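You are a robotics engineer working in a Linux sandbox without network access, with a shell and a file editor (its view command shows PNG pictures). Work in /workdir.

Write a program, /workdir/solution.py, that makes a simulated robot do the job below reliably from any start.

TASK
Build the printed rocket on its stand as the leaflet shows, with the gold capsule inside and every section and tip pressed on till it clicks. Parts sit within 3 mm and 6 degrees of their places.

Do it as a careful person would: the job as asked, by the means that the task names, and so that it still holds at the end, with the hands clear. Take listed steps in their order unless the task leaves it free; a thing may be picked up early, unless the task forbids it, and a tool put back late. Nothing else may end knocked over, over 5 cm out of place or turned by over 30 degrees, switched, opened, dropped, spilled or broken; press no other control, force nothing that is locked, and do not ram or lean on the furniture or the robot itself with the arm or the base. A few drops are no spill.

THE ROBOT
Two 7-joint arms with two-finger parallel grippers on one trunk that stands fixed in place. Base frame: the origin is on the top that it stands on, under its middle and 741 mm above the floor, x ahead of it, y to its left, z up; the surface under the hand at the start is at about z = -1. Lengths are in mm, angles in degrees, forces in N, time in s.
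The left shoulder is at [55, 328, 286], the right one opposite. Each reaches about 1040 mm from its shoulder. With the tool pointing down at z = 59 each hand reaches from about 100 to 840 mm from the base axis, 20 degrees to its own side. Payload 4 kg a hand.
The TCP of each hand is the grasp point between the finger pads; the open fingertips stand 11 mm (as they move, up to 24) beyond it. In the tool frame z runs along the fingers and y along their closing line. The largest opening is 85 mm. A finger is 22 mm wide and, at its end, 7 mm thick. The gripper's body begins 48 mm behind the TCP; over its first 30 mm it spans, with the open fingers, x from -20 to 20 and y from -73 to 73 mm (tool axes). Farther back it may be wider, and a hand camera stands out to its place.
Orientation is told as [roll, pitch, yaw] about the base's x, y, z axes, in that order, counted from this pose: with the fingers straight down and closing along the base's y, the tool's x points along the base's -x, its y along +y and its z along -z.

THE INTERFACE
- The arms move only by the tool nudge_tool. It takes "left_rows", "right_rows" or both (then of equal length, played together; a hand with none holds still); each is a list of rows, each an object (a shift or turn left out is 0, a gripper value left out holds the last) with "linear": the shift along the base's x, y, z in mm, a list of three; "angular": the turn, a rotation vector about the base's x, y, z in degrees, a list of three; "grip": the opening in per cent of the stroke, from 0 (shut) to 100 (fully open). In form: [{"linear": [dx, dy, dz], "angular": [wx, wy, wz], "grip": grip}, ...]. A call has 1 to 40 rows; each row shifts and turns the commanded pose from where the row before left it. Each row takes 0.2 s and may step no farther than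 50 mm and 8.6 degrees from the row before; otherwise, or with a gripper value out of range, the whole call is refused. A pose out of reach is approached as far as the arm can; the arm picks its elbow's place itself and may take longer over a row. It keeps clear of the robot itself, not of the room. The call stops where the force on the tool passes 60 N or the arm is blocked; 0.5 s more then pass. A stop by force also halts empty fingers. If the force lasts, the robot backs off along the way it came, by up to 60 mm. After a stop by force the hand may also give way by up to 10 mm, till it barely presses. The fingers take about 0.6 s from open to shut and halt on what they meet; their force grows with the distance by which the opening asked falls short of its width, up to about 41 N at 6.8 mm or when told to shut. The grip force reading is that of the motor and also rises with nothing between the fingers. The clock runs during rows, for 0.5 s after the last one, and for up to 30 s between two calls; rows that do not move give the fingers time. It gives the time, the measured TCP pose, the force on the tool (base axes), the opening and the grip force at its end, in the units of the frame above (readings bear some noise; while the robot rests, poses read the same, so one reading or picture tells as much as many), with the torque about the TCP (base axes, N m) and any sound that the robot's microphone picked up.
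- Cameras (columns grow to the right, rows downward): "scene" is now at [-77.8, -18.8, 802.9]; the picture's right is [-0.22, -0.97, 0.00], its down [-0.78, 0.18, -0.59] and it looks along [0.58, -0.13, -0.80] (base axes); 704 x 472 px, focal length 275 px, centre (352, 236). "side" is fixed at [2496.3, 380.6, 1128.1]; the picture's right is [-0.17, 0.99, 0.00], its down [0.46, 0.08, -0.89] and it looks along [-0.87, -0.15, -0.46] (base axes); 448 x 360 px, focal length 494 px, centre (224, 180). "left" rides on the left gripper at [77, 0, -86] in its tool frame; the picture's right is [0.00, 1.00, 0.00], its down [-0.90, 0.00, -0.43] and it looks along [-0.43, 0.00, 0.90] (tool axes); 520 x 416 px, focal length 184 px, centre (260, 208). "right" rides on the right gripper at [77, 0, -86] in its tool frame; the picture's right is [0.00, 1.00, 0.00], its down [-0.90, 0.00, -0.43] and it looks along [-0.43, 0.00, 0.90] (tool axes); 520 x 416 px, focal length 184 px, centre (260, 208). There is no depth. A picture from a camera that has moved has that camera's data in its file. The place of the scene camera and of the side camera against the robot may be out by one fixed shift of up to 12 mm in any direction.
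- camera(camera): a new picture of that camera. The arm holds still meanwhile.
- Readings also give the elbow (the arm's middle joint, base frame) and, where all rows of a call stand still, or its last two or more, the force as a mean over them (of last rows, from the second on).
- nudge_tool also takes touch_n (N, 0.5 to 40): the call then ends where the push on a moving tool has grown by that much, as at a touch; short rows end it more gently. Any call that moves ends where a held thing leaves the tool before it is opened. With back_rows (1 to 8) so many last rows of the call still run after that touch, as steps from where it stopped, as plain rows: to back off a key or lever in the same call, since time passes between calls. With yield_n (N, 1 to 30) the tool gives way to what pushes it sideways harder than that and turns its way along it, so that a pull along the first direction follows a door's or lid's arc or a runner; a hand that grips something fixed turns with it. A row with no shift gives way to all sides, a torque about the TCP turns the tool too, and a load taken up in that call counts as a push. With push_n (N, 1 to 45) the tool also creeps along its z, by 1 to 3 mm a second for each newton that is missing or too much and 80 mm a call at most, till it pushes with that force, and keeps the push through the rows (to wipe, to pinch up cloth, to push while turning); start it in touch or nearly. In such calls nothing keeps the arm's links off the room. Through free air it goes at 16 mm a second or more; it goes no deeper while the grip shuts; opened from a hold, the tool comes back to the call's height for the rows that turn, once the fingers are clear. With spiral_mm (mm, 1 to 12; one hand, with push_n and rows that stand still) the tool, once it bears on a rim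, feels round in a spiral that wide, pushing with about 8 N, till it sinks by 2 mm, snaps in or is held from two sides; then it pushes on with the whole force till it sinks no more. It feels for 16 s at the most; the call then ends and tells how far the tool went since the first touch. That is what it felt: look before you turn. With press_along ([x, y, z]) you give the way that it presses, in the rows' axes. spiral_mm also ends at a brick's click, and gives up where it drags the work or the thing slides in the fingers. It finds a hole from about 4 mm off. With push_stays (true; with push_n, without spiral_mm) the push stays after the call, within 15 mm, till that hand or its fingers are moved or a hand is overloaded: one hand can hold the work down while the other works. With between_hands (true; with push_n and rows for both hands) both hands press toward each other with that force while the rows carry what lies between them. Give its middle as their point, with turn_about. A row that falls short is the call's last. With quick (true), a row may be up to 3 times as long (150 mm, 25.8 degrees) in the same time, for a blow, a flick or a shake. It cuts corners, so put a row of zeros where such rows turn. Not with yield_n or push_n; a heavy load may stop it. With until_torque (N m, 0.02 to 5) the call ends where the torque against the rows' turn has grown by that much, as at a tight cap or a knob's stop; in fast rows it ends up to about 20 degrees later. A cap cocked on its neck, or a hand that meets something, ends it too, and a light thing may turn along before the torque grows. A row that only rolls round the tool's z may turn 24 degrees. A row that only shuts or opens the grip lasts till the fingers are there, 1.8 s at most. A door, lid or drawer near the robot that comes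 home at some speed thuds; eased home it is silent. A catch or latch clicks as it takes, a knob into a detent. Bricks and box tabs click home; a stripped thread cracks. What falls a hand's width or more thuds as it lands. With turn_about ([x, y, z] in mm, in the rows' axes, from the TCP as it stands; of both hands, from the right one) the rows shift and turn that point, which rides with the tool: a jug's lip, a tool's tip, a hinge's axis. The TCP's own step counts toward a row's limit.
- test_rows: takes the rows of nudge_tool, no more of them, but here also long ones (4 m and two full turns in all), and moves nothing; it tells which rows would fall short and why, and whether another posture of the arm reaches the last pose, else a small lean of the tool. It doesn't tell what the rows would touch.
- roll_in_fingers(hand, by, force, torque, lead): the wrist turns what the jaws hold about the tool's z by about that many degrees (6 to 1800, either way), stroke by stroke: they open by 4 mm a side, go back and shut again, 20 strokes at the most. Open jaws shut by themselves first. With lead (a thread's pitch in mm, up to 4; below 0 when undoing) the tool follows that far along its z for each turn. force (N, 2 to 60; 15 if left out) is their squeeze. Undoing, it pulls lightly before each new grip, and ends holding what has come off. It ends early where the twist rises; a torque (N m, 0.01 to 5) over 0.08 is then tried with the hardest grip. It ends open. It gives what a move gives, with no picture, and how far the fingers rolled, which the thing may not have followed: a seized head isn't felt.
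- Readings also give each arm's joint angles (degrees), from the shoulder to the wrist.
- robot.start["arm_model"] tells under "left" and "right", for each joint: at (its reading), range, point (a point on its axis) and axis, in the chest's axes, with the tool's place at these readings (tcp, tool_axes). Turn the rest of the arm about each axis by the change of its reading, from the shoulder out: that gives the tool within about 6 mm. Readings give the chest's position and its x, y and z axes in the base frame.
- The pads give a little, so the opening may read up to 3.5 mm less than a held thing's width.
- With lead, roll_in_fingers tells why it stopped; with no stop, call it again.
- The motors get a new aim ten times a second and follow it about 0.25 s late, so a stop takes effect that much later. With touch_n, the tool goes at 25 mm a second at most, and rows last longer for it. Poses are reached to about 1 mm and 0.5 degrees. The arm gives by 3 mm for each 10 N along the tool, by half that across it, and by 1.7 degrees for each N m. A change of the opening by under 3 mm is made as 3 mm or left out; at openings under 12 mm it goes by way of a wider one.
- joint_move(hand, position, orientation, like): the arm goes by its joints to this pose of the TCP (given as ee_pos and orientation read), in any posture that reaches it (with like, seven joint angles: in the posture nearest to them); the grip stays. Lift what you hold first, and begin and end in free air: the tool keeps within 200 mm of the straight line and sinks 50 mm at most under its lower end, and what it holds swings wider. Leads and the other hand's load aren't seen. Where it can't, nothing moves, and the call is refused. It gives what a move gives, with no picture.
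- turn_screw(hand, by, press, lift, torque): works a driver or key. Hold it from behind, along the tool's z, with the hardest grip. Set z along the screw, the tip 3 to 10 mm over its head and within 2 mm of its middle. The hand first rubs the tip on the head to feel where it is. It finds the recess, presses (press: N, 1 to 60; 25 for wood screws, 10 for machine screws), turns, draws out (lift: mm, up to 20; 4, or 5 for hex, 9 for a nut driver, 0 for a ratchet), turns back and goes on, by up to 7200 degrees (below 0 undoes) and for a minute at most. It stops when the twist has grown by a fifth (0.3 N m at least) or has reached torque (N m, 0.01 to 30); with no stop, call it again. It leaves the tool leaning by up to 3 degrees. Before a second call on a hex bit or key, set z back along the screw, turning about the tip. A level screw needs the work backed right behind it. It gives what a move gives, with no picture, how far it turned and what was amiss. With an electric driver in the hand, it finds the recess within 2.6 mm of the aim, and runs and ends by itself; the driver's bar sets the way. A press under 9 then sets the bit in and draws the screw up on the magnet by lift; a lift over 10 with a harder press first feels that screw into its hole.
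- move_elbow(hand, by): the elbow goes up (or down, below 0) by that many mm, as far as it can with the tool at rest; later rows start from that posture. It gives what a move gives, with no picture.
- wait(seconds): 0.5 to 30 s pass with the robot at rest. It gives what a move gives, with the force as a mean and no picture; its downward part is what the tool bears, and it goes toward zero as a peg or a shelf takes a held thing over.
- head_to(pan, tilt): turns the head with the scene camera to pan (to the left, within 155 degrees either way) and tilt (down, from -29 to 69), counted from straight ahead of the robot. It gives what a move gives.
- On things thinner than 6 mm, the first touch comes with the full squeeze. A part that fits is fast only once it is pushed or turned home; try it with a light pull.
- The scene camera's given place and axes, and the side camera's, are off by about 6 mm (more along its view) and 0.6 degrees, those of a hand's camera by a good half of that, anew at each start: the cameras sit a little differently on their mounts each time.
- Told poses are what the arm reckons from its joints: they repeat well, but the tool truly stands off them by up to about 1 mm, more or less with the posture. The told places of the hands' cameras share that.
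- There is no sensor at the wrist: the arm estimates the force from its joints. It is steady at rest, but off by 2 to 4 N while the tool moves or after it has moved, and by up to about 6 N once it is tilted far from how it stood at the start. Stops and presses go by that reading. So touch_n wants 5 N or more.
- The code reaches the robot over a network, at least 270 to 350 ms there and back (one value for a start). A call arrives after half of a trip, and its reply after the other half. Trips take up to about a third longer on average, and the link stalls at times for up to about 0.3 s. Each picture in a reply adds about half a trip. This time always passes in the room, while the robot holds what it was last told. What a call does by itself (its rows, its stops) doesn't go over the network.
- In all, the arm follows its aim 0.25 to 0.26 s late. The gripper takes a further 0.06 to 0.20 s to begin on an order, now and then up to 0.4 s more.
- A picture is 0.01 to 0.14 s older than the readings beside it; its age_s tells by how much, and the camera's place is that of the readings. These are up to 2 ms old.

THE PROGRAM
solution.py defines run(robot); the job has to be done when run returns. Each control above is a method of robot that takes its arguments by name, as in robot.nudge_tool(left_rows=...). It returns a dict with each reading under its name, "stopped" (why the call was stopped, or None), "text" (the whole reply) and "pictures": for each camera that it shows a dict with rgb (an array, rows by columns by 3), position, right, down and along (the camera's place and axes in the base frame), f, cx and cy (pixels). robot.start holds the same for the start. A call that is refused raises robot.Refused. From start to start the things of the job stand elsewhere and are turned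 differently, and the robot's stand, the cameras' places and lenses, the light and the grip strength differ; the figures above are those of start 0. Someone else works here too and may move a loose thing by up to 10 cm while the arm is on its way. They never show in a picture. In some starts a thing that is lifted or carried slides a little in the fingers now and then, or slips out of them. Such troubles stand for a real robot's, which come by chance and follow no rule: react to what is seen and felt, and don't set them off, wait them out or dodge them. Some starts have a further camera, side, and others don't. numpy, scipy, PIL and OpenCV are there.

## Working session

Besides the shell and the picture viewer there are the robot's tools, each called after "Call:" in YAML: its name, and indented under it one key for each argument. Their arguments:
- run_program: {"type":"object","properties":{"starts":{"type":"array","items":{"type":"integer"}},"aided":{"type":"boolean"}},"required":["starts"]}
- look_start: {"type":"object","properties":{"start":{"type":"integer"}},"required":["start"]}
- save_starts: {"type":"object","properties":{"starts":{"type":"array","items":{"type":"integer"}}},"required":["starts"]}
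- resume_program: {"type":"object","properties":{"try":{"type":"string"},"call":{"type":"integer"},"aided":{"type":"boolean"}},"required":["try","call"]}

Start 0 reads:
clock: 0.0
left_ee_pos: [373.9, 335.4, 244.4]
left_orientation: [0.0, -0.1, -0.1]
left_contact_force: [0.0, 0.0, 0.0]
left_wrist_torque: [0.0, 0.0, 0.0]
left_opening: 85.2
left_gripper_force: 0.1
left_joint angles: [-117.7, -27.3, -87.9, 112.1, -28.9, 71.4, -139.9]
left_elbow: [142.0, 148.9, 656.9]
right_ee_pos: [519.0, -161.6, 240.0]
right_orientation: [0.0, 0.0, -0.1]
right_contact_force: [0.0, 0.0, 0.0]
right_wrist_torque: [0.0, 0.0, 0.0]
right_opening: 85.2
right_gripper_force: 0.1
right_joint angles: [-4.3, 33.4, -41.0, 81.8, 22.2, 73.0, 141.4]
right_elbow: [286.9, -353.9, 639.2]
chest position: [0.1, 0.1, 285.7]
chest axes: [[1.0, -0.0003, 0.0], [0.0003, 1.0, 0.0], [0.0, 0.0, 1.0]]
head pan, tilt: [-12.9, 53.5]
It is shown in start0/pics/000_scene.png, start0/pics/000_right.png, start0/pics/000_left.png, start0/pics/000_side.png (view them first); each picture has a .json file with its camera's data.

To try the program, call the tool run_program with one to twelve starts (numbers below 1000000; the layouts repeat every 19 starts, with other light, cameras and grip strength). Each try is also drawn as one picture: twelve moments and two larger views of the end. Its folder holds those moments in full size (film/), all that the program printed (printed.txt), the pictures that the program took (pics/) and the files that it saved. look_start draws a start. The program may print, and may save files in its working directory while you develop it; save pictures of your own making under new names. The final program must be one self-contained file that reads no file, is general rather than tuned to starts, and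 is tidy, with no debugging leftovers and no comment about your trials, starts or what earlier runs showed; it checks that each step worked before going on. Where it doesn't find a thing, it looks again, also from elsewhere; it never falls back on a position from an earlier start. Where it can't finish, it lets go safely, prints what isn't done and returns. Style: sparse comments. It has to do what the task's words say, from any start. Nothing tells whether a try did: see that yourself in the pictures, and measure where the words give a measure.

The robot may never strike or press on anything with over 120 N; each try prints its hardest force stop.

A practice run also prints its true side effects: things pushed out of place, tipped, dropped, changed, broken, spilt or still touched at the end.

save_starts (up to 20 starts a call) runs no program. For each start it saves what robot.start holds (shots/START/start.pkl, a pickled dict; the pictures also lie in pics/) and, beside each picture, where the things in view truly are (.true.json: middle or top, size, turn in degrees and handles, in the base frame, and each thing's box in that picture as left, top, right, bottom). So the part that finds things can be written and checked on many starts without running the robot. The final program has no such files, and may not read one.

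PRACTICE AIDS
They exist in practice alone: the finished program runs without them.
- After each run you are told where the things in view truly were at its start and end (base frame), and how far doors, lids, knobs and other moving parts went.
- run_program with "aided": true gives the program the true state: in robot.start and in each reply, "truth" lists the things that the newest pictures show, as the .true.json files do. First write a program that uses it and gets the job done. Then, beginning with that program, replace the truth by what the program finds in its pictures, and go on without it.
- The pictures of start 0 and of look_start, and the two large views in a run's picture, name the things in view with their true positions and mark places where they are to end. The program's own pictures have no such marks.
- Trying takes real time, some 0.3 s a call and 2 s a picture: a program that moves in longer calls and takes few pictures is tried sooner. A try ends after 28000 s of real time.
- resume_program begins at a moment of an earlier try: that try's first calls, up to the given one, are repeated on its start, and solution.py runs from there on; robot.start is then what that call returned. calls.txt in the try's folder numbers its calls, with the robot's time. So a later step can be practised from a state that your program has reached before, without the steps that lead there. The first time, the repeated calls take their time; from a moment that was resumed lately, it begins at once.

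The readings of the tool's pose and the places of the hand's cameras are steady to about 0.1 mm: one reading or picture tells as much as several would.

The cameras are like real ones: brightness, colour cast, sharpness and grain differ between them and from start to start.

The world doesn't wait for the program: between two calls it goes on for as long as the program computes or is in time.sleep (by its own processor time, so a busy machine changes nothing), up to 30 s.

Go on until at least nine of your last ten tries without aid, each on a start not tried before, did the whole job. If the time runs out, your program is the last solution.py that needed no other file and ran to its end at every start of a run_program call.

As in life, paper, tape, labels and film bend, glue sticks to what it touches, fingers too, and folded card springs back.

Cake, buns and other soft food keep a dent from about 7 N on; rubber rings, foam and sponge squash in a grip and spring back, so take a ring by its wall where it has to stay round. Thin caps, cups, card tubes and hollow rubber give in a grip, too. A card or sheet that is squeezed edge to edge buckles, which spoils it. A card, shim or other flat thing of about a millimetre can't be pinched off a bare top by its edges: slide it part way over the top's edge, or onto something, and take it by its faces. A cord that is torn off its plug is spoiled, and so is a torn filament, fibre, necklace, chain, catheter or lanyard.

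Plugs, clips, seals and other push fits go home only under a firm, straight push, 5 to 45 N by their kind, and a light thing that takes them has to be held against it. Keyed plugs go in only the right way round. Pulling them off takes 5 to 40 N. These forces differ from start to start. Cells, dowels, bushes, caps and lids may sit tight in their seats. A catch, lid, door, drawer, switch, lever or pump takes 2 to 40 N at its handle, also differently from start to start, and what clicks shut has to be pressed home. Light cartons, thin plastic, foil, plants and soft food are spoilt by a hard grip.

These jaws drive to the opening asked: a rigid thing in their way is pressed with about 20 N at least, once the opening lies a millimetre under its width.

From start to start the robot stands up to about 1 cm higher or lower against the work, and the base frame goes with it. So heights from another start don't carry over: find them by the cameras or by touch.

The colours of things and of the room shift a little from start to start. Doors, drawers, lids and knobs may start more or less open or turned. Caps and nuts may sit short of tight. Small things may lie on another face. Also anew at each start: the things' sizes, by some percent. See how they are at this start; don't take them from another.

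```bash
cd /workdir; ls -laR . | head -60; cat start0/pics/*.json; nproc; free -g; python3 -c "import numpy, scipy, cv2, PIL; print(numpy.__version__, scipy.__version__, cv2.__version__, PIL.__version__)"; pip list 2>/dev/null
```

```text
.:
total 16
drwxr-xr-x  4 agent agent 4096 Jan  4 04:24 .
drwxr-xr-x 22 root  root  4096 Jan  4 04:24 ..
drwxr-xr-x  2 agent agent 4096 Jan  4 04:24 pics
drwxr-xr-x  3 agent agent 4096 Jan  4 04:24 start0

./pics:
total 8
drwxr-xr-x 2 agent agent 4096 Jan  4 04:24 .
drwxr-xr-x 4 agent agent 4096 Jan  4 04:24 ..

./start0:
total 12
drwxr-xr-x 3 agent agent 4096 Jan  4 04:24 .
drwxr-xr-x 4 agent agent 4096 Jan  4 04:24 ..
drwxr-xr-x 2 agent agent 4096 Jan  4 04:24 pics

./start0/pics:
total 1244
drwxr-xr-x 2 agent agent   4096 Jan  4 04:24 .
drwxr-xr-x 3 agent agent   4096 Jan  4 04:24 ..
-rw-r--r-- 1 agent agent    193 Jan  1  1970 000_left.json
-rw-r--r-- 1 agent agent 272898 Jan  1  1970 000_left.png
-rw-r--r-- 1 agent agent    193 Jan  1  1970 000_right.json
-rw-r--r-- 1 agent agent 294223 Jan  1  1970 000_right.png
-rw-r--r-- 1 agent agent    196 Jan  1  1970 000_scene.json
-rw-r--r-- 1 agent agent 446720 Jan  1  1970 000_scene.png
-rw-r--r-- 1 agent agent    197 Jan  1  1970 000_side.json
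-rw-r--r-- 1 agent agent 225878 Jan  1  1970 000_side.png
{"position": [295.7, 335.6, 330.9], "right": [-0.0002, 1.0, 0.0018], "down": [0.9021, -0.0006, 0.4316], "along": [0.4316, 0.0017, -0.9021], "f": 184.3, "cx": 260.0, "cy": 208.0, "age_s": 0.016}{"position": [443.7, -161.3, 326.8], "right": [0.0004, 1.0, 0.0011], "down": [0.9028, -0.0008, 0.4301], "along": [0.4301, 0.0008, -0.9028], "f": 184.3, "cx": 260.0, "cy": 208.0, "age_s": 0.028}{"position": [-77.8, -18.8, 802.9], "right": [-0.2233, -0.9748, 0.0], "down": [-0.7835, 0.1795, -0.5949], "along": [0.5799, -0.1328, -0.8038], "f": 275.4, "cx": 352.0, "cy": 236.0, "age_s": 0.047}{"position": [2496.3, 380.6, 1128.1], "right": [-0.1673, 0.9859, 0.0], "down": [0.4556, 0.0773, -0.8868], "along": [-0.8743, -0.1484, -0.4621], "f": 494.5, "cx": 224.0, "cy": 180.0, "age_s": 0.046}2
               total        used        free      shared  buff/cache   available
Mem:               3           0           3           0           0           3
Swap:              0           0           0
2.3.5 1.16.1 4.12.0 12.3.0
```

View /workdir/start0/pics/000_scene.png

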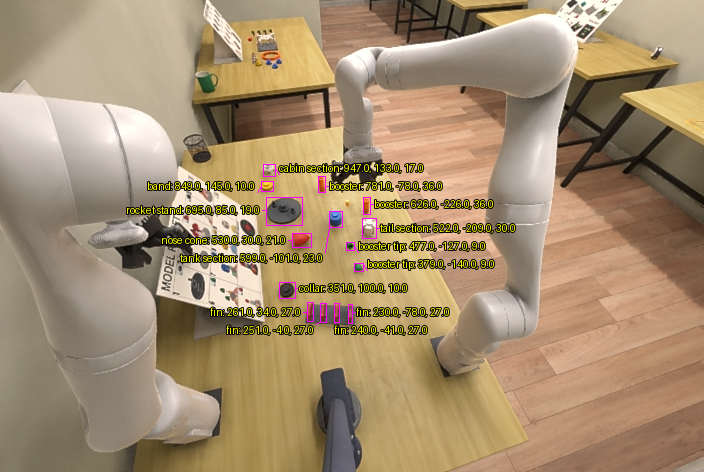

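View /workdir/start0/pics/000_right.png

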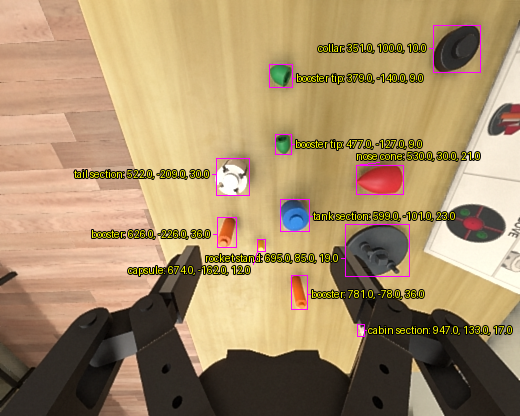

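View /workdir/start0/pics/000_left.png

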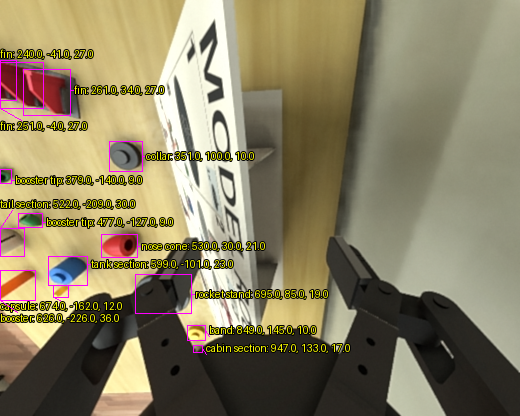

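View /workdir/start0/pics/000_side.png

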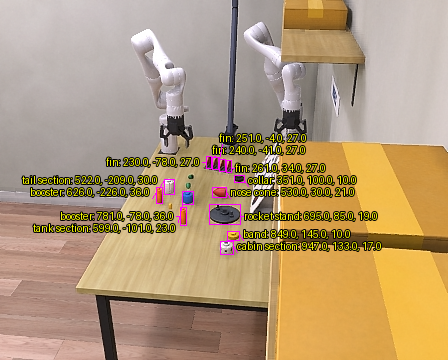

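Call:
save_starts:
  starts: [0,1,2,3,4,5,6,7,8,9,10,11,12,13,14,15,16,17,18]

```text
shots/0: start.pkl, pics/000_scene.true.json, pics/000_right.true.json, pics/000_left.true.json, pics/000_side.true.json
shots/1: start.pkl, pics/000_scene.true.json, pics/000_right.true.json, pics/000_left.true.json, pics/000_side.true.json
shots/2: start.pkl, pics/000_scene.true.json, pics/000_right.true.json, pics/000_left.true.json, pics/000_side.true.json
shots/3: start.pkl, pics/000_scene.true.json, pics/000_right.true.json, pics/000_left.true.json, pics/000_side.true.json
shots/4: start.pkl, pics/000_scene.true.json, pics/000_right.true.json, pics/000_left.true.json, pics/000_side.true.json
shots/5: start.pkl, pics/000_scene.true.json, pics/000_right.true.json, pics/000_left.true.json
shots/6: start.pkl, pics/000_scene.true.json, pics/000_right.true.json, pics/000_left.true.json, pics/000_side.true.json
shots/7: start.pkl, pics/000_scene.true.json, pics/000_right.true.json, pics/000_left.true.json, pics/000_side.true.json
shots/8: start.pkl, pics/000_scene.true.json, pics/000_right.true.json, pics/000_left.true.json
shots/9: start.pkl, pics/000_scene.true.json, pics/000_right.true.json, pics/000_left.true.json, pics/000_side.true.json
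shots/10: start.pkl, pics/000_scene.true.json, pics/000_right.true.json, pics/000_left.true.json, pics/000_side.true.json
shots/11: start.pkl, pics/000_scene.true.json, pics/000_right.true.json, pics/000_left.true.json, pics/000_side.true.json
shots/12: start.pkl, pics/000_scene.true.json, pics/000_right.true.json, pics/000_left.true.json, pics/000_side.true.json
shots/13: start.pkl, pics/000_scene.true.json, pics/000_right.true.json, pics/000_left.true.json, pics/000_side.true.json
shots/14: start.pkl, pics/000_scene.true.json, pics/000_right.true.json, pics/000_left.true.json, pics/000_side.true.json
shots/15: start.pkl, pics/000_scene.true.json, pics/000_right.true.json, pics/000_left.true.json, pics/000_side.true.json
shots/16: start.pkl, pics/000_scene.true.json, pics/000_right.true.json, pics/000_left.true.json, pics/000_side.true.json
shots/17: start.pkl, pics/000_scene.true.json, pics/000_right.true.json, pics/000_left.true.json, pics/000_side.true.json
shots/18: start.pkl, pics/000_scene.true.json, pics/000_right.true.json, pics/000_left.true.json, pics/000_side.true.json
```

```bash
cd /workdir; ls shots/0 shots/0/pics; cat shots/0/pics/000_scene.true.json; echo; python3 -c "
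import pickle
d=pickle.load(open('shots/0/start.pkl','rb'))
for k,v in d.items():
    if k=='pictures':
        for c,p in v.items(): print(c,{a:(b if a!='rgb' else b.shape) for a,b in p.items()})
    else: print(k,':',v)
"
```

```text
shots/0:
pics
start.pkl

shots/0/pics:
000_left.json
000_left.png
000_left.true.json
000_right.json
000_right.png
000_right.true.json
000_scene.json
000_scene.png
000_scene.true.json
000_side.json
000_side.png
000_side.true.json
{"time_s": 0.0, "things": [{"name": "rocket stand", "centre": [695.0, 85.0, 19.0], "size": [134.0, 134.0, 41.0], "yaw": 10.0, "tilt": 0, "foot_top_z": [-1.0, 40.0], "box": [266, 197, 302, 225]}, {"name": "tail section", "centre": [522.0, -209.0, 30.0], "size": [47.0, 47.0, 63.0], "yaw": -65.0, "tilt": 0, "foot_top_z": [-1.0, 61.0], "box": [362, 218, 376, 238]}, {"name": "fin", "centre": [230.0, -78.0, 27.0], "size": [50.0, 9.0, 47.0], "yaw": -16.0, "tilt": 0, "foot_top_z": [3.0, 50.0], "box": [348, 304, 352, 323]}, {"name": "fin", "centre": [240.0, -41.0, 27.0], "size": [50.0, 9.0, 47.0], "yaw": -16.0, "tilt": 0, "foot_top_z": [3.0, 50.0], "box": [334, 303, 339, 322]}, {"name": "fin", "centre": [251.0, -4.0, 27.0], "size": [50.0, 9.0, 47.0], "yaw": -16.0, "tilt": 0, "foot_top_z": [3.0, 50.0], "box": [320, 303, 326, 322]}, {"name": "fin", "centre": [261.0, 34.0, 27.0], "size": [50.0, 9.0, 47.0], "yaw": -16.0, "tilt": 0, "foot_top_z": [3.0, 50.0], "box": [307, 302, 313, 321]}, {"name": "capsule", "centre": [674.0, -162.0, 12.0], "size": [16.0, 16.0, 26.0], "yaw": 90.0, "tilt": 0, "foot_top_z": [-1.0, 25.0]}, {"name": "booster", "centre": [626.0, -226.0, 36.0], "size": [24.0, 24.0, 74.0], "yaw": 107.0, "tilt": 0, "foot_top_z": [-1.0, 73.0], "box": [363, 197, 370, 214]}, {"name": "booster", "centre": [781.0, -78.0, 36.0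], "size": [24.0, 24.0, 74.0], "yaw": 169.0, "tilt": 0, "foot_top_z": [-1.0, 73.0], "box": [318, 176, 325, 192]}, {"name": "collar", "centre": [351.0, 100.0, 10.0], "size": [47.0, 47.0, 23.0], "yaw": -167.0, "tilt": 0, "foot_top_z": [-1.0, 21.0], "box": [279, 282, 295, 298]}, {"name": "tank section", "centre": [599.0, -101.0, 23.0], "size": [47.0, 47.0, 47.0], "yaw": 53.0, "tilt": 0, "foot_top_z": [-1.0, 46.0], "box": [329, 211, 342, 227]}, {"name": "band", "centre": [849.0, 145.0, 10.0], "size": [47.0, 47.0, 23.0], "yaw": 7.0, "tilt": 0, "foot_top_z": [-1.0, 21.0], "box": [261, 181, 273, 191]}, {"name": "cabin section", "centre": [947.0, 133.0, 17.0], "size": [47.0, 47.0, 37.0], "yaw": -56.0, "tilt": 0, "foot_top_z": [-1.0, 36.0], "box": [263, 164, 275, 176]}, {"name": "nose cone", "centre": [530.0, 30.0, 21.0], "size": [47.0, 45.0, 60.0], "yaw": 5.0, "tilt": 92, "foot_top_z": [-3.0, 45.0], "box": [292, 233, 311, 247]}, {"name": "booster tip", "centre": [477.0, -127.0, 9.0], "size": [24.0, 24.0, 29.0], "yaw": 41.0, "tilt": 114, "foot_top_z": [-10.0, 28.0], "box": [346, 242, 354, 250]}, {"name": "booster tip", "centre": [379.0, -140.0, 9.0], "size": [24.0, 24.0, 29.0], "yaw": -89.0, "tilt": 114, "foot_top_z": [-10.0, 28.0], "box": [354, 263, 363, 271]}]}
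stopped : None
text : clock: 0.0
left_ee_pos: [373.9, 335.4, 244.4]
left_orientation: [0.0, -0.1, -0.1]
left_contact_force: [0.0, 0.0, 0.0]
left_wrist_torque: [0.0, 0.0, 0.0]
left_opening: 85.2
left_gripper_force: 0.1
left_joint angles: [-117.7, -27.3, -87.9, 112.1, -28.9, 71.4, -139.9]
left_elbow: [142.0, 148.9, 656.9]
right_ee_pos: [519.0, -161.6, 240.0]
right_orientation: [0.0, 0.0, -0.1]
right_contact_force: [0.0, 0.0, 0.0]
right_wrist_torque: [0.0, 0.0, 0.0]
right_opening: 85.2
right_gripper_force: 0.1
right_joint angles: [-4.3, 33.4, -41.0, 81.8, 22.2, 73.0, 141.4]
right_elbow: [286.9, -353.9, 639.2]
chest position: [0.1, 0.1, 285.7]
chest axes: [[1.0, -0.0003, 0.0], [0.0003, 1.0, 0.0], [0.0, 0.0, 1.0]]
head pan, tilt: [-12.9, 53.5]
clock : 0.0
left_ee_pos : [373.9, 335.4, 244.4]
left_orientation : [0.0, -0.1, -0.1]
left_contact_force : [0.0, 0.0, 0.0]
left_wrist_torque : [0.0, 0.0, 0.0]
left_opening : 85.2
left_gripper_force : 0.1
left_joint angles : [-117.7, -27.3, -87.9, 112.1, -28.9, 71.4, -139.9]
left_elbow : [142.0, 148.9, 656.9]
right_ee_pos : [519.0, -161.6, 240.0]
right_orientation : [0.0, 0.0, -0.1]
right_contact_force : [0.0, 0.0, 0.0]
right_wrist_torque : [0.0, 0.0, 0.0]
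right_opening : 85.2
right_gripper_force : 0.1
right_joint angles : [-4.3, 33.4, -41.0, 81.8, 22.2, 73.0, 141.4]
right_elbow : [286.9, -353.9, 639.2]
chest position : [0.1, 0.1, 285.7]
chest axes : [[1.0, -0.0003, 0.0], [0.0003, 1.0, 0.0], [0.0, 0.0, 1.0]]
head pan, tilt : [-12.9, 53.5]
scene {'position': array([-77.8, -18.8, 802.9]), 'right': array([-0.2233, -0.9748,  0.    ]), 'down': array([-0.7835,  0.1795, -0.5949]), 'along': array([ 0.5799, -0.1328, -0.8038]), 'f': 275.4, 'cx': 352.0, 'cy': 236.0, 'age_s': 0.047, 'rgb': (472, 704, 3)}
right {'position': array([ 443.7, -161.3,  326.8]), 'right': array([4.0e-04, 1.0e+00, 1.1e-03]), 'down': array([ 9.028e-01, -8.000e-04,  4.301e-01]), 'along': array([ 4.301e-01,  8.000e-04, -9.028e-01]), 'f': 184.3, 'cx': 260.0, 'cy': 208.0, 'age_s': 0.028, 'rgb': (416, 520, 3)}
left {'position': array([295.7, 335.6, 330.9]), 'right': array([-2.0e-04,  1.0e+00,  1.8e-03]), 'down': array([ 9.021e-01, -6.000e-04,  4.316e-01]), 'along': array([ 0.4316,  0.0017, -0.9021]), 'f': 184.3, 'cx': 260.0, 'cy': 208.0, 'age_s': 0.016, 'rgb': (416, 520, 3)}
side {'position': array([2496.3,  380.6, 1128.1]), 'right': array([-0.1673,  0.9859,  0.    ]), 'down': array([ 0.4556,  0.0773, -0.8868]), 'along': array([-0.8743, -0.1484, -0.4621]), 'f': 494.5, 'cx': 224.0, 'cy': 180.0, 'age_s': 0.046, 'rgb': (360, 448, 3)}
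arm_model : {'left': {'at': [-117.68, -27.3, -87.87, 112.06, -28.93, 71.39, -139.92], 'range': [[-175.0, 175.0], [-126.0, 126.0], [-175.0, 175.0], [2.0, 145.0], [-175.0, 175.0], [-117.0, 117.0], [-175.0, 175.0]], 'point': [[60.0, 330.0, -128.3], [55.2, 327.5, 0.0], [94.4, 239.1, 187.0], [142.1, 148.7, 371.0], [296.2, 270.9, 301.8], [373.2, 335.4, 268.2], [373.6, 335.4, 100.7]], 'axis': [[0.0, 0.0, -1.0], [-0.8856, -0.4645, 0.0], [0.213, -0.4062, 0.8886], [-0.4454, 0.7691, 0.4583], [0.726, 0.6099, -0.3179], [-0.6433, 0.7656, -0.0003], [0.0012, 0.0006, -1.0]], 'slides': [False, False, False, False, False, False, False], 'tcp': [373.7, 335.5, -41.3], 'tool_axes': [[-1.0, 0.0007, -0.0012], [0.0007, 1.0, 0.0006], [0.0012, 0.0006, -1.0]]}, 'right': {'at': [-4.27, 33.44, -41.02, 81.77, 22.21, 73.03, 141.44], 'range': [[-175.0, 175.0], [-126.0, 126.0], [-175.0, 175.0], [2.0, 145.0], [-175.0, 175.0], [-117.0, 117.0], [-175.0, 175.0]], 'point': [[60.0, -330.0, -128.3], [59.6, -335.4, 0.0], [174.7, -350.4, 175.6], [287.2, -353.9, 353.5], [440.1, -224.8, 294.9], [519.3, -161.6, 263.9], [519.1, -161.4, 96.5]], 'axis': [[0.0, 0.0, 1.0], [0.0745, 0.9972, 0.0], [-0.5495, 0.0411, -0.8345], [-0.4899, 0.7932, 0.3616], [-0.7485, -0.5954, 0.2921], [-0.6225, 0.7826, 0.0002], [0.0003, -0.0001, 1.0]], 'slides': [False, False, False, False, False, False, False], 'tcp': [519.1, -161.4, -45.6], 'tool_axes': [[-1.0, 0.0011, 0.0003], [0.0011, 1.0, 0.0001], [-0.0003, 0.0001, -1.0]]}}
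```

```bash
cd /workdir; mkdir -p dev; cat > dev/montage.py <<'E'
import pickle, sys, numpy as np, cv2
from PIL import Image
def load(s): return pickle.load(open(f'/workdir/shots/{s}/start.pkl','rb'))
if __name__=='__main__':
    for g,ss in enumerate([range(0,6),range(6,12),range(12,19)]):
        ims=[load(s)['pictures']['scene']['rgb'] for s in ss]
        while len(ims)%2: ims.append(ims[0]*0)
        rows=[np.hstack(ims[i:i+2]) for i in range(0,len(ims),2)]
        Image.fromarray(np.vstack(rows)).save(f'/workdir/dev/m{g}.png')
E
python3 dev/montage.py
python3 - <<'E'
import json,pickle
for s in range(19):
    d=pickle.load(open(f'/workdir/shots/{s}/start.pkl','rb'))
    print('==',s,d['left_ee_pos'],d['right_ee_pos'],d['head pan, tilt'],d['pictures']['scene']['f'],d['pictures']['left']['f'],d['pictures']['right']['f'])
    T={}
    for c in ['scene','left','right','side']:
        try: t=json.load(open(f'/workdir/shots/{s}/pics/000_{c}.true.json'))
        except: continue
        for x in t['things']: T[(x['name'],tuple(x['centre']))]=x
    for k,x in sorted(T.items()): print('  ',x['name'],x['centre'],x['size'],x['yaw'],x['tilt'],x['foot_top_z'], {a:b for a,b in x.items() if a not in('name','centre','size','yaw','tilt','foot_top_z','box')} or '')
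E
```

```text
== 0 [373.9, 335.4, 244.4] [519.0, -161.6, 240.0] [-12.9, 53.5] 275.4 184.3 184.3
   band [849.0, 145.0, 10.0] [47.0, 47.0, 23.0] 7.0 0 [-1.0, 21.0] 
   booster [626.0, -226.0, 36.0] [24.0, 24.0, 74.0] 107.0 0 [-1.0, 73.0] 
   booster [781.0, -78.0, 36.0] [24.0, 24.0, 74.0] 169.0 0 [-1.0, 73.0] 
   booster tip [379.0, -140.0, 9.0] [24.0, 24.0, 29.0] -89.0 114 [-10.0, 28.0] 
   booster tip [477.0, -127.0, 9.0] [24.0, 24.0, 29.0] 41.0 114 [-10.0, 28.0] 
   cabin section [947.0, 133.0, 17.0] [47.0, 47.0, 37.0] -56.0 0 [-1.0, 36.0] 
   capsule [674.0, -162.0, 12.0] [16.0, 16.0, 26.0] 90.0 0 [-1.0, 25.0] 
   collar [351.0, 100.0, 10.0] [47.0, 47.0, 23.0] -167.0 0 [-1.0, 21.0] 
   fin [230.0, -78.0, 27.0] [50.0, 9.0, 47.0] -16.0 0 [3.0, 50.0] 
   fin [240.0, -41.0, 27.0] [50.0, 9.0, 47.0] -16.0 0 [3.0, 50.0] 
   fin [251.0, -4.0, 27.0] [50.0, 9.0, 47.0] -16.0 0 [3.0, 50.0] 
   fin [261.0, 34.0, 27.0] [50.0, 9.0, 47.0] -16.0 0 [3.0, 50.0] 
   nose cone [530.0, 30.0, 21.0] [47.0, 45.0, 60.0] 5.0 92 [-3.0, 45.0] 
   rocket stand [695.0, 85.0, 19.0] [134.0, 134.0, 41.0] 10.0 0 [-1.0, 40.0] 
   tail section [522.0, -209.0, 30.0] [47.0, 47.0, 63.0] -65.0 0 [-1.0, 61.0] 
   tank section [599.0, -101.0, 23.0] [47.0, 47.0, 47.0] 53.0 0 [-1.0, 46.0] 
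== 1 [427.0, 171.8, 329.3] [481.0, -253.6, 269.2] [-15.8, 47.5] 353.8 184.3 184.3
   band [683.0, -199.0, 11.0] [47.0, 47.0, 23.0] 66.0 0 [-1.0, 22.0] 
   booster [873.0, -53.0, 37.0] [24.0, 24.0, 74.0] 55.0 0 [-1.0, 74.0] 
   booster [952.0, -16.0, 37.0] [24.0, 24.0, 74.0] -133.0 0 [-1.0, 74.0] 
   booster tip [247.0, -67.0, 10.0] [24.0, 24.0, 29.0] 118.0 114 [-9.0, 28.0] 
   booster tip [299.0, -167.0, 10.0] [24.0, 24.0, 29.0] 141.0 114 [-9.0, 28.0] 
   cabin section [592.0, -123.0, 18.0] [47.0, 47.0, 37.0] 57.0 0 [-1.0, 36.0] 
   capsule [572.0, 94.0, 12.0] [16.0, 16.0, 26.0] -132.0 0 [-1.0, 25.0] 
   collar [281.0, -3.0, 11.0] [47.0, 47.0, 23.0] -49.0 0 [-1.0, 22.0] 
   fin [408.0, -81.0, 27.0] [50.0, 9.0, 47.0] 28.0 0 [3.0, 50.0] 
   fin [425.0, -113.0, 27.0] [50.0, 9.0, 47.0] 28.0 0 [3.0, 50.0] 
   fin [442.0, -146.0, 27.0] [50.0, 9.0, 47.0] 28.0 0 [3.0, 50.0] 
   fin [459.0, -179.0, 27.0] [50.0, 9.0, 47.0] 28.0 0 [3.0, 50.0] 
   nose cone [878.0, 67.0, 21.0] [47.0, 45.0, 60.0] -128.0 92 [-2.0, 45.0] 
   rocket stand [623.0, -13.0, 20.0] [134.0, 134.0, 41.0] 2.0 0 [-1.0, 40.0] 
   tail section [496.0, 27.0, 31.0] [47.0, 47.0, 63.0] -9.0 0 [-1.0, 62.0] 
   tank section [754.0, 15.0, 23.0] [47.0, 47.0, 47.0] -174.0 0 [-1.0, 47.0] 
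== 2 [364.0, 257.6, 390.4] [482.7, -249.9, 308.9] [-25.6, 53.6] 285.9 184.3 184.3
   band [398.0, 42.0, 2.0] [43.0, 43.0, 20.0] 13.0 0 [-8.0, 12.0] 
   booster [853.0, -12.0, 25.0] [21.0, 21.0, 67.0] 83.0 0 [-8.0, 58.0] 
   booster [930.0, -69.0, 25.0] [21.0, 21.0, 67.0] -161.0 0 [-8.0, 58.0] 
   booster tip [254.0, 159.0, 1.0] [21.0, 21.0, 26.0] 131.0 114 [-16.0, 18.0] 
   booster tip [508.0, -37.0, 1.0] [21.0, 21.0, 26.0] 171.0 114 [-16.0, 18.0] 
   cabin section [607.0, -37.0, 8.0] [43.0, 43.0, 33.0] -125.0 0 [-8.0, 25.0] 
   capsule [700.0, -136.0, 3.0] [14.0, 14.0, 23.0] 74.0 0 [-8.0, 15.0] 
   collar [700.0, -9.0, 2.0] [43.0, 43.0, 20.0] 100.0 0 [-8.0, 12.0] 
   fin [250.0, -15.0, 17.0] [45.0, 8.0, 42.0] 23.0 0 [-4.0, 38.0] 
   fin [266.0, -51.0, 17.0] [45.0, 8.0, 42.0] 23.0 0 [-4.0, 38.0] 
   fin [282.0, -88.0, 17.0] [45.0, 8.0, 42.0] 23.0 0 [-4.0, 38.0] 
   fin [297.0, -125.0, 17.0] [45.0, 8.0, 42.0] 23.0 0 [-4.0, 38.0] 
   nose cone [861.0, -196.0, 11.0] [43.0, 41.0, 54.0] 37.0 92 [-10.0, 33.0] 
   rocket stand [546.0, -171.0, 10.0] [120.0, 120.0, 37.0] 66.0 0 [-8.0, 28.0] 
   tail section [374.0, -207.0, 20.0] [43.0, 43.0, 56.0] -174.0 0 [-8.0, 48.0] 
   tank section [796.0, -44.0, 13.0] [43.0, 43.0, 43.0] 122.0 0 [-8.0, 34.0] 
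== 3 [168.3, 328.6, 244.2] [461.3, -289.5, 271.6] [17.9, 59.5] 271.5 184.3 184.3
   band [558.0, 25.0, 2.0] [43.0, 43.0, 21.0] -132.0 0 [-9.0, 12.0] 
   booster [712.0, -77.0, 25.0] [22.0, 22.0, 68.0] -21.0 0 [-9.0, 59.0] 
   booster [890.0, -1.0, 25.0] [22.0, 22.0, 68.0] -122.0 0 [-9.0, 59.0] 
   booster tip [206.0, -80.0, 1.0] [22.0, 22.0, 26.0] 154.0 114 [-16.0, 18.0] 
   booster tip [397.0, -257.0, 1.0] [22.0, 22.0, 26.0] 115.0 114 [-16.0, 18.0] 
   cabin section [737.0, 58.0, 8.0] [43.0, 43.0, 33.0] -169.0 0 [-9.0, 25.0] 
   capsule [762.0, -125.0, 3.0] [14.0, 14.0, 23.0] 70.0 0 [-9.0, 15.0] 
   collar [258.0, 77.0, 2.0] [43.0, 43.0, 21.0] -170.0 0 [-9.0, 12.0] 
   fin [335.0, -84.0, 17.0] [46.0, 8.0, 42.0] -2.0 0 [-4.0, 38.0] 
   fin [336.0, -45.0, 17.0] [46.0, 8.0, 42.0] -2.0 0 [-4.0, 38.0] 
   fin [337.0, -6.0, 17.0] [46.0, 8.0, 42.0] -2.0 0 [-4.0, 38.0] 
   fin [339.0, 33.0, 17.0] [46.0, 8.0, 42.0] -2.0 0 [-4.0, 38.0] 
   nose cone [780.0, 207.0, 11.0] [43.0, 41.0, 55.0] 4.0 92 [-10.0, 33.0] 
   rocket stand [495.0, -110.0, 10.0] [121.0, 121.0, 37.0] 31.0 0 [-9.0, 29.0] 
   tail section [108.0, -36.0, 20.0] [43.0, 43.0, 57.0] -100.0 0 [-9.0, 48.0] 
   tank section [637.0, 1.0, 13.0] [43.0, 43.0, 43.0] -118.0 0 [-9.0, 35.0] Traceback (most recent call last):
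  File "<stdin>", line 4, in <module>
KeyError: 'head pan, tilt'
```

View /workdir/dev/m0.png

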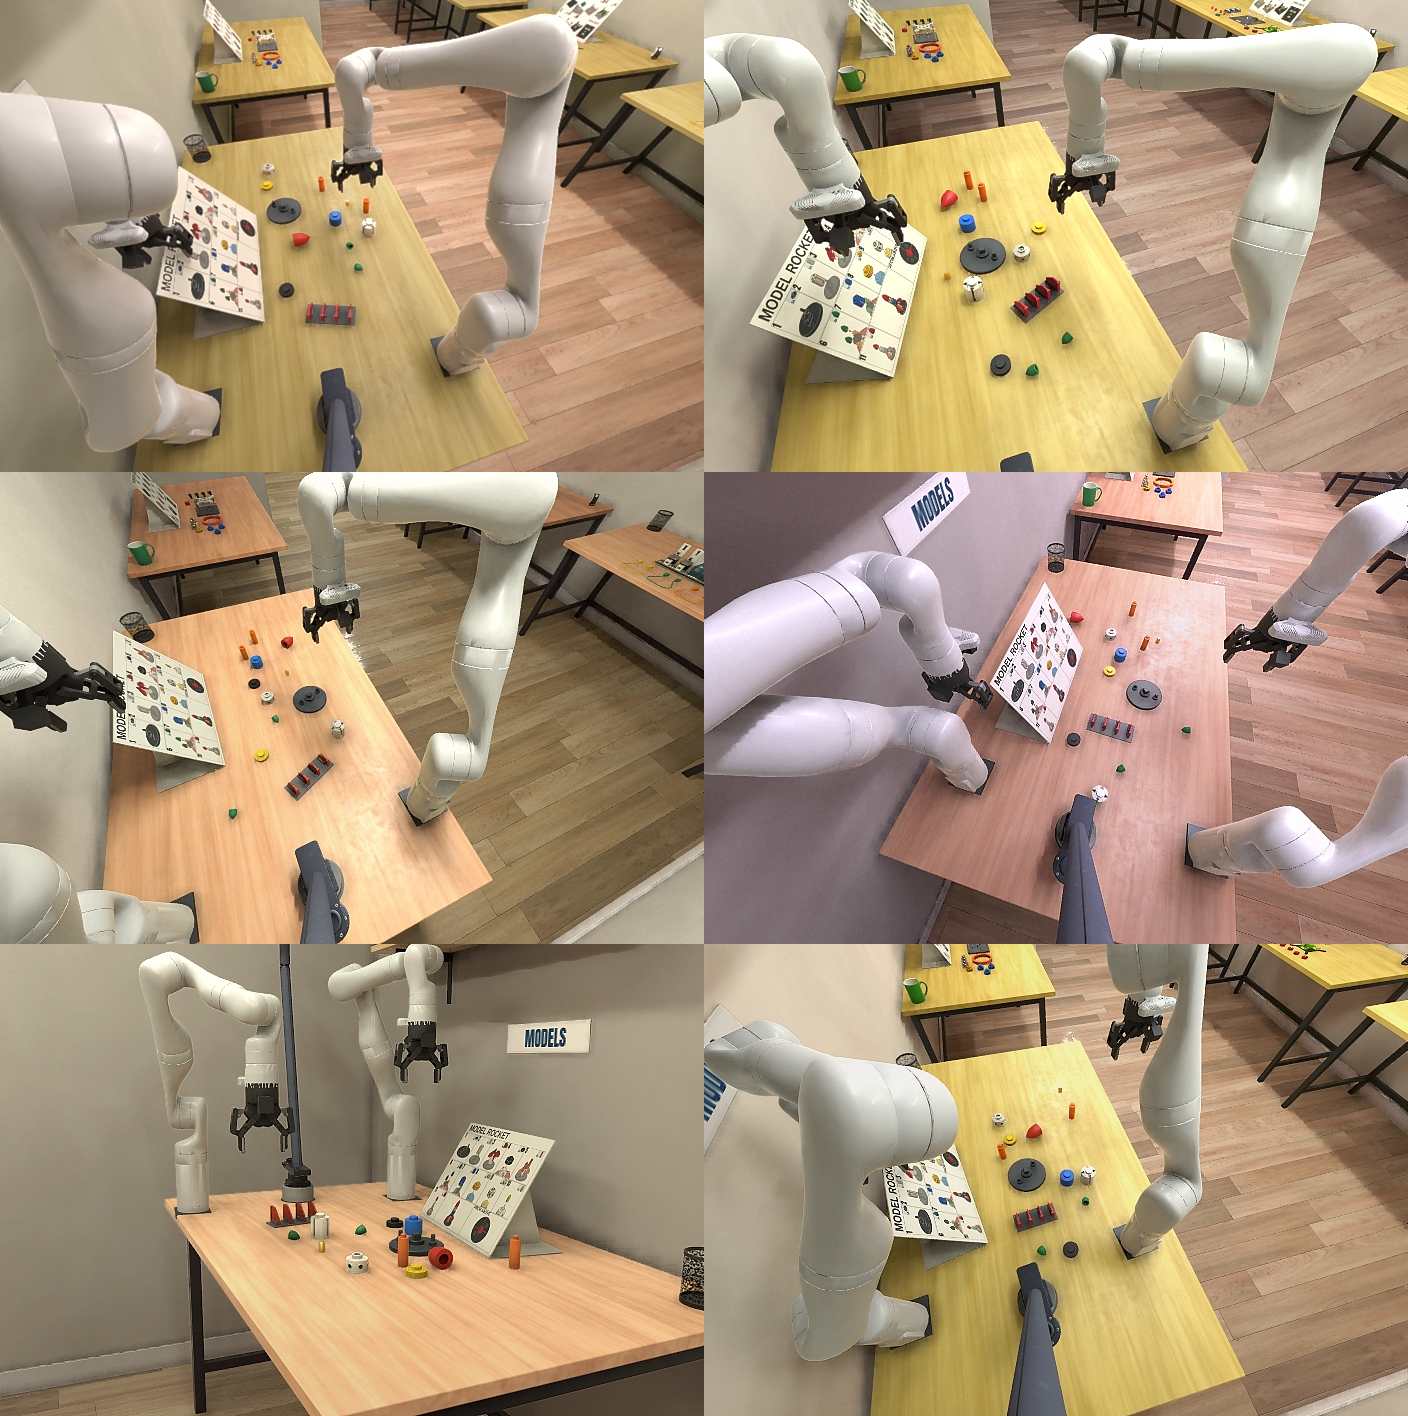

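```bash
cd /workdir; cat > dev/truth.py <<'E'
import json,pickle
def load(s): return pickle.load(open(f'/workdir/shots/{s}/start.pkl','rb'))
def things(s):
    T={}
    for c in ['scene','left','right','side']:
        try: t=json.load(open(f'/workdir/shots/{s}/pics/000_{c}.true.json'))
        except: continue
        for x in t['things']: T[(x['name'],tuple(x['centre']))]=x
    return [x for k,x in sorted(T.items())]
E
cd dev; python3 - <<'E'
from truth import *
for s in range(19):
    d=load(s)
    print('==',s,d['left_ee_pos'],d['right_ee_pos'],d.get('head pan, tilt'),d['pictures']['scene']['f'],d['pictures']['scene']['position'],d['pictures']['right']['f'], d['pictures']['right']['rgb'].shape, d['arm_model']['right']['point'][0],d['right_orientation'])
    if s<4: continue
    T=things(s)
    print('  ',len(T),'; '.join(f"{x['name'][:4]}{'T' if 'tip' in x['name'] else ''} {int(x['centre'][0])},{int(x['centre'][1])} y{int(x['yaw'])}"+(f" t{x['tilt']}" if x['tilt'] else '') for x in T), [ (x['size'],x['foot_top_z']) for x in T if x['name']=='rocket stand'])
E
```

```text
== 0 [373.9, 335.4, 244.4] [519.0, -161.6, 240.0] [-12.9, 53.5] 275.4 [-77.8 -18.8 802.9] 184.3 (416, 520, 3) [60.0, -330.0, -128.3] [0.0, 0.0, -0.1]
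== 1 [427.0, 171.8, 329.3] [481.0, -253.6, 269.2] [-15.8, 47.5] 353.8 [-72.2 -24.8 812.1] 184.3 (416, 520, 3) [60.0, -330.0, -128.3] [0.1, -0.1, -0.1]
== 2 [364.0, 257.6, 390.4] [482.7, -249.9, 308.9] [-25.6, 53.6] 285.9 [-84.1 -36.3 802.9] 184.3 (416, 520, 3) [60.0, -330.0, -128.3] [0.0, 0.0, 0.0]
== 3 [168.3, 328.6, 244.2] [461.3, -289.5, 271.6] [17.9, 59.5] 271.5 [-87.5  23.4 794.6] 184.3 (416, 520, 3) [60.0, -330.0, -128.3] [0.0, -0.2, -0.1]
== 4 [364.0, 257.7, 390.3] [507.3, -194.3, 239.8] None 648.4 [1981.2 -436.5  447.4] 184.3 (416, 520, 3) [60.0, -330.0, -128.3] [0.1, 0.0, 0.0]
   16 band 792,73 y-29; boos 728,69 y-90; boos 808,295 y-105; boosT 458,58 y-110 t114; boosT 460,-112 y61 t114; cabi 726,-35 y-119; caps 577,-74 y-33; coll 403,176 y176; fin 279,-20 y13; fin 287,-57 y13; fin 296,-94 y13; fin 304,-131 y13; nose 746,141 y-85 t92; rock 613,149 y3; tail 454,-46 y-54; tank 488,194 y-74 [([130.0, 130.0, 40.0], [-1.0, 39.0])]
== 5 [364.0, 257.7, 244.4] [496.9, -455.3, 313.2] [-19.2, 59.3] 265.7 [-87.8 -25.2 794.8] 184.3 (416, 520, 3) [60.0, -330.0, -128.3] [0.0, -0.1, 0.1]
   16 band 562,-69 y43; boos 498,-27 y158; boos 596,-331 y-46; boosT 120,-54 y-177 t114; boosT 232,-239 y-49 t114; cabi 668,-52 y136; caps 750,-338 y117; coll 98,-134 y-60; fin 235,-119 y0; fin 235,-84 y0; fin 235,-49 y0; fin 235,-13 y0; nose 553,-156 y-160 t92; rock 395,-86 y-96; tail 308,-277 y80; tank 327,-208 y-17 [([132.0, 132.0, 40.0], [-8.0, 33.0])]
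== 6 [364.0, 257.7, 390.2] [458.9, -290.7, 253.3] [-2.1, 53.8] 271.1 [-76.2  -3.1 802.5] 184.3 (416, 520, 3) [60.0, -330.0, -128.3] [0.1, -0.1, 0.0]
   16 band 892,-132 y61; boos 503,-201 y-154; boos 826,-87 y-62; boosT 448,57 y162 t114; boosT 581,65 y-108 t114; cabi 707,-212 y-166; caps 705,-133 y-14; coll 408,-86 y-164; fin 254,27 y2; fin 256,-10 y2; fin 257,-47 y2; fin 258,-84 y2; nose 704,7 y83 t92; rock 568,-46 y-123; tail 239,112 y-14; tank 426,-172 y-144 [([124.0, 124.0, 38.0], [-3.0, 35.0])]
== 7 [365.6, 88.2, 343.6] [478.4, -258.4, 258.1] [-3.2, 59.6] 307.2 [-83.9  -4.3 794.5] 184.3 (416, 520, 3) [60.0, -330.0, -128.3] [0.0, -0.1, -0.1]
   16 band 649,98 y-67; boos 660,200 y98; boos 738,104 y-25; boosT 447,-66 y-45 t115; boosT 484,-176 y-56 t114; cabi 588,-172 y144; caps 510,-40 y90; coll 527,-99 y-54; fin 262,-54 y-15; fin 273,-16 y-15; fin 283,23 y-15; fin 293,62 y-15; nose 809,-30 y61 t92; rock 420,75 y174; tail 93,-39 y146; tank 629,-18 y112 [([117.0, 117.0, 36.0], [-4.0, 31.0])]
== 8 [363.9, 257.7, 390.4] [484.6, -247.4, 297.9] [-4.4, 57.6] 303.1 [-81.4  -6.  797.1] 184.3 (416, 520, 3) [60.0, -330.0, -128.3] [-0.1, -0.1, -0.2]
   16 band 824,-42 y67; boos 661,-28 y-137; boos 794,-114 y-35; boosT 132,-132 y83 t114; boosT 164,26 y-6 t114; cabi 368,-72 y-137; caps 724,-205 y105; coll 370,-260 y-82; fin 227,63 y26; fin 243,32 y26; fin 259,0 y26; fin 274,-31 y26; nose 567,-122 y-113 t92; rock 524,26 y107; tail 364,68 y-142; tank 647,-223 y-144 [([124.0, 124.0, 38.0], [-3.0, 35.0])]
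== 9 [168.5, 328.8, 244.2] [488.5, -239.1, 304.5] None 648.4 [2123.4  414.2  530.4] 184.3 (416, 520, 3) [60.0, -330.0, -128.3] [0.0, -0.1, 0.0]
   16 band 667,-95 y-111; boos 453,151 y1; boos 842,19 y-177; boosT 314,-122 y167 t114; boosT 518,131 y27 t114; cabi 780,67 y-165; caps 654,33 y79; coll 394,128 y-157; fin 297,35 y31; fin 315,4 y31; fin 334,-27 y31; fin 352,-57 y31; nose 745,-6 y-68 t92; rock 457,-4 y-83; tail 283,-237 y-12; tank 589,62 y142 [([122.0, 122.0, 37.0], [-6.0, 32.0])]
== 10 [543.3, 7.5, 284.6] [445.9, -412.5, 244.4] [-5.3, 53.3] 271.7 [-75.8  -7.8 803.3] 184.3 (416, 520, 3) [60.0, -330.0, -128.3] [0.0, 0.0, 0.0]
   16 band 335,-38 y-152; boos 396,-40 y-9; boos 747,58 y-111; boosT 207,80 y151 t114; boosT 290,-200 y178 t114; cabi 833,-80 y54; caps 531,-29 y-120; coll 312,-271 y-4; fin 115,-174 y-23; fin 129,-141 y-23; fin 143,-108 y-23; fin 157,-76 y-23; nose 687,-30 y165 t92; rock 457,-220 y-120; tail 571,29 y23; tank 459,30 y-113 [([131.0, 131.0, 40.0], [-1.0, 40.0])]
== 11 [373.6, 335.2, 244.4] [532.5, -397.1, 239.3] None 648.4 [1758.8    5.7 1537.8] 184.3 (416, 520, 3) [60.0, -330.0, -128.3] [0.0, 0.0, 0.0]
   16 band 700,-100 y94; boos 765,-143 y-141; boos 837,-145 y34; boosT 129,21 y116 t114; boosT 375,80 y-121 t114; cabi 581,-199 y121; caps 757,-287 y19; coll 338,-265 y152; fin 295,-66 y-8; fin 301,-26 y-8; fin 306,13 y-8; fin 312,52 y-8; nose 746,11 y-175 t92; rock 582,-20 y-71; tail 217,-191 y174; tank 496,-191 y-130 [([122.0, 122.0, 37.0], [-5.0, 32.0])]
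== 12 [536.9, 84.5, 314.7] [481.2, -253.2, 293.4] [14.1, 60.3] 276.0 [-87.2  18.3 793.5] 184.3 (416, 520, 3) [60.0, -330.0, -128.3] [0.0, -0.1, -0.1]
   16 band 702,-273 y-134; boos 646,-112 y-51; boos 733,27 y-36; boosT 231,72 y-160 t114; boosT 305,68 y-82 t114; cabi 445,-254 y-101; caps 346,22 y-132; coll 402,21 y-168; fin 239,-101 y-5; fin 242,-63 y-5; fin 245,-26 y-5; fin 248,11 y-5; nose 583,32 y69 t92; rock 385,-104 y80; tail 63,203 y-82; tank 285,-274 y-133 [([128.0, 128.0, 39.0], [-2.0, 37.0])]
== 13 [499.3, 335.7, 319.0] [427.2, -336.1, 318.9] None 648.4 [2532.3 -259.8  964.6] 184.3 (416, 520, 3) [60.0, -330.0, -128.3] [0.0, 0.0, 0.0]
   16 band 740,-49 y166; boos 525,75 y-105; boos 731,17 y112; boosT 405,-82 y132 t114; boosT 606,13 y94 t114; cabi 910,-20 y176; caps 714,-144 y-95; coll 421,22 y138; fin 271,-92 y-28; fin 288,-60 y-28; fin 306,-28 y-28; fin 323,5 y-28; nose 597,-83 y-24 t92; rock 571,-224 y29; tail 369,-221 y-158; tank 953,-128 y44 [([131.0, 131.0, 40.0], [0.0, 40.0])]
== 14 [376.0, -3.6, 269.0] [443.2, -401.9, 240.2] [-11.6, 60.1] 268.9 [-86.  -15.2 793.8] 184.3 (416, 520, 3) [60.0, -330.0, -128.3] [0.0, 0.0, 0.1]
   16 band 413,26 y-79; boos 561,22 y-125; boos 724,-105 y-16; boosT 82,-151 y155 t114; boosT 307,35 y97 t114; cabi 643,-1 y-143; caps 600,-194 y105; coll 505,-244 y-38; fin 217,-104 y-11; fin 224,-65 y-11; fin 232,-27 y-11; fin 239,12 y-11; nose 498,-83 y-105 t92; rock 370,-250 y45; tail 125,-85 y173; tank 622,-306 y39 [([123.0, 123.0, 38.0], [-5.0, 33.0])]
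== 15 [489.1, 392.3, 328.5] [371.2, -60.4, 302.4] [17.5, 65.3] 347.1 [-95.2  20.4 787.3] 184.3 (416, 520, 3) [60.0, -330.0, -128.3] [-0.1, -0.1, 0.0]
   16 band 124,-57 y43; boos 203,-130 y-148; boos 429,-171 y-48; boosT 185,392 y-16 t114; boosT 405,393 y69 t114; cabi 358,-218 y136; caps 344,-119 y10; coll 289,214 y-174; fin 298,297 y-96; fin 334,293 y-96; fin 371,290 y-96; fin 408,286 y-96; nose 378,22 y-128 t92; rock 244,84 y-116; tail 443,204 y-166; tank 131,-169 y-22 [([132.0, 132.0, 40.0], [-8.0, 33.0])]
== 16 [445.8, 114.1, 313.2] [431.6, -331.2, 321.6] None 648.4 [  189.6 -2250.8   426.8] 184.3 (416, 520, 3) [60.0, -330.0, -128.3] [-0.2, -0.2, 0.0]
   16 band 341,-396 y-44; boos 331,-499 y-1; boos 451,-357 y155; boosT 385,-63 y163 t114; boosT 433,131 y8 t114; cabi 434,-178 y7; caps 235,-56 y99; coll 375,198 y-8; fin 226,55 y-66; fin 263,71 y-66; fin 300,88 y-66; fin 338,104 y-66; nose 151,-380 y-28 t92; rock 252,-253 y-108; tail 319,-43 y-11; tank 383,-282 y179 [([123.0, 123.0, 38.0], [-10.0, 28.0])]
== 17 [364.1, 257.7, 389.7] [434.6, -149.8, 261.8] None 648.4 [1898.8  249.  1486.3] 184.3 (416, 520, 3) [60.0, -330.0, -128.3] [0.0, 0.0, 0.0]
   16 band 852,-62 y-78; boos 616,-125 y-76; boos 674,-130 y-38; boosT 252,21 y-26 t114; boosT 441,-39 y111 t114; cabi 775,96 y28; caps 612,94 y19; coll 666,26 y163; fin 320,88 y2; fin 322,47 y2; fin 324,7 y2; fin 325,-33 y2; nose 929,-43 y69 t92; rock 461,-160 y108; tail 538,-23 y58; tank 488,96 y-133 [([115.0, 115.0, 35.0], [0.0, 35.0])]
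== 18 [363.5, 257.3, 244.2] [464.3, -282.4, 340.1] [-11.6, 54.8] 288.6 [-79.  -16.6 801.1] 184.3 (416, 520, 3) [60.0, -330.0, -128.3] [0.0, -0.1, 0.0]
   16 band 640,-216 y-94; boos 559,-160 y81; boos 710,-291 y-114; boosT 317,55 y-135 t114; boosT 361,-250 y28 t114; cabi 659,-44 y21; caps 662,-132 y105; coll 409,-129 y136; fin 243,-110 y-22; fin 257,-77 y-22; fin 271,-43 y-22; fin 285,-10 y-22; nose 405,-37 y161 t92; rock 534,-17 y93; tail 521,-252 y13; tank 818,-66 y-162 [([128.0, 128.0, 39.0], [-7.0, 32.0])]
```

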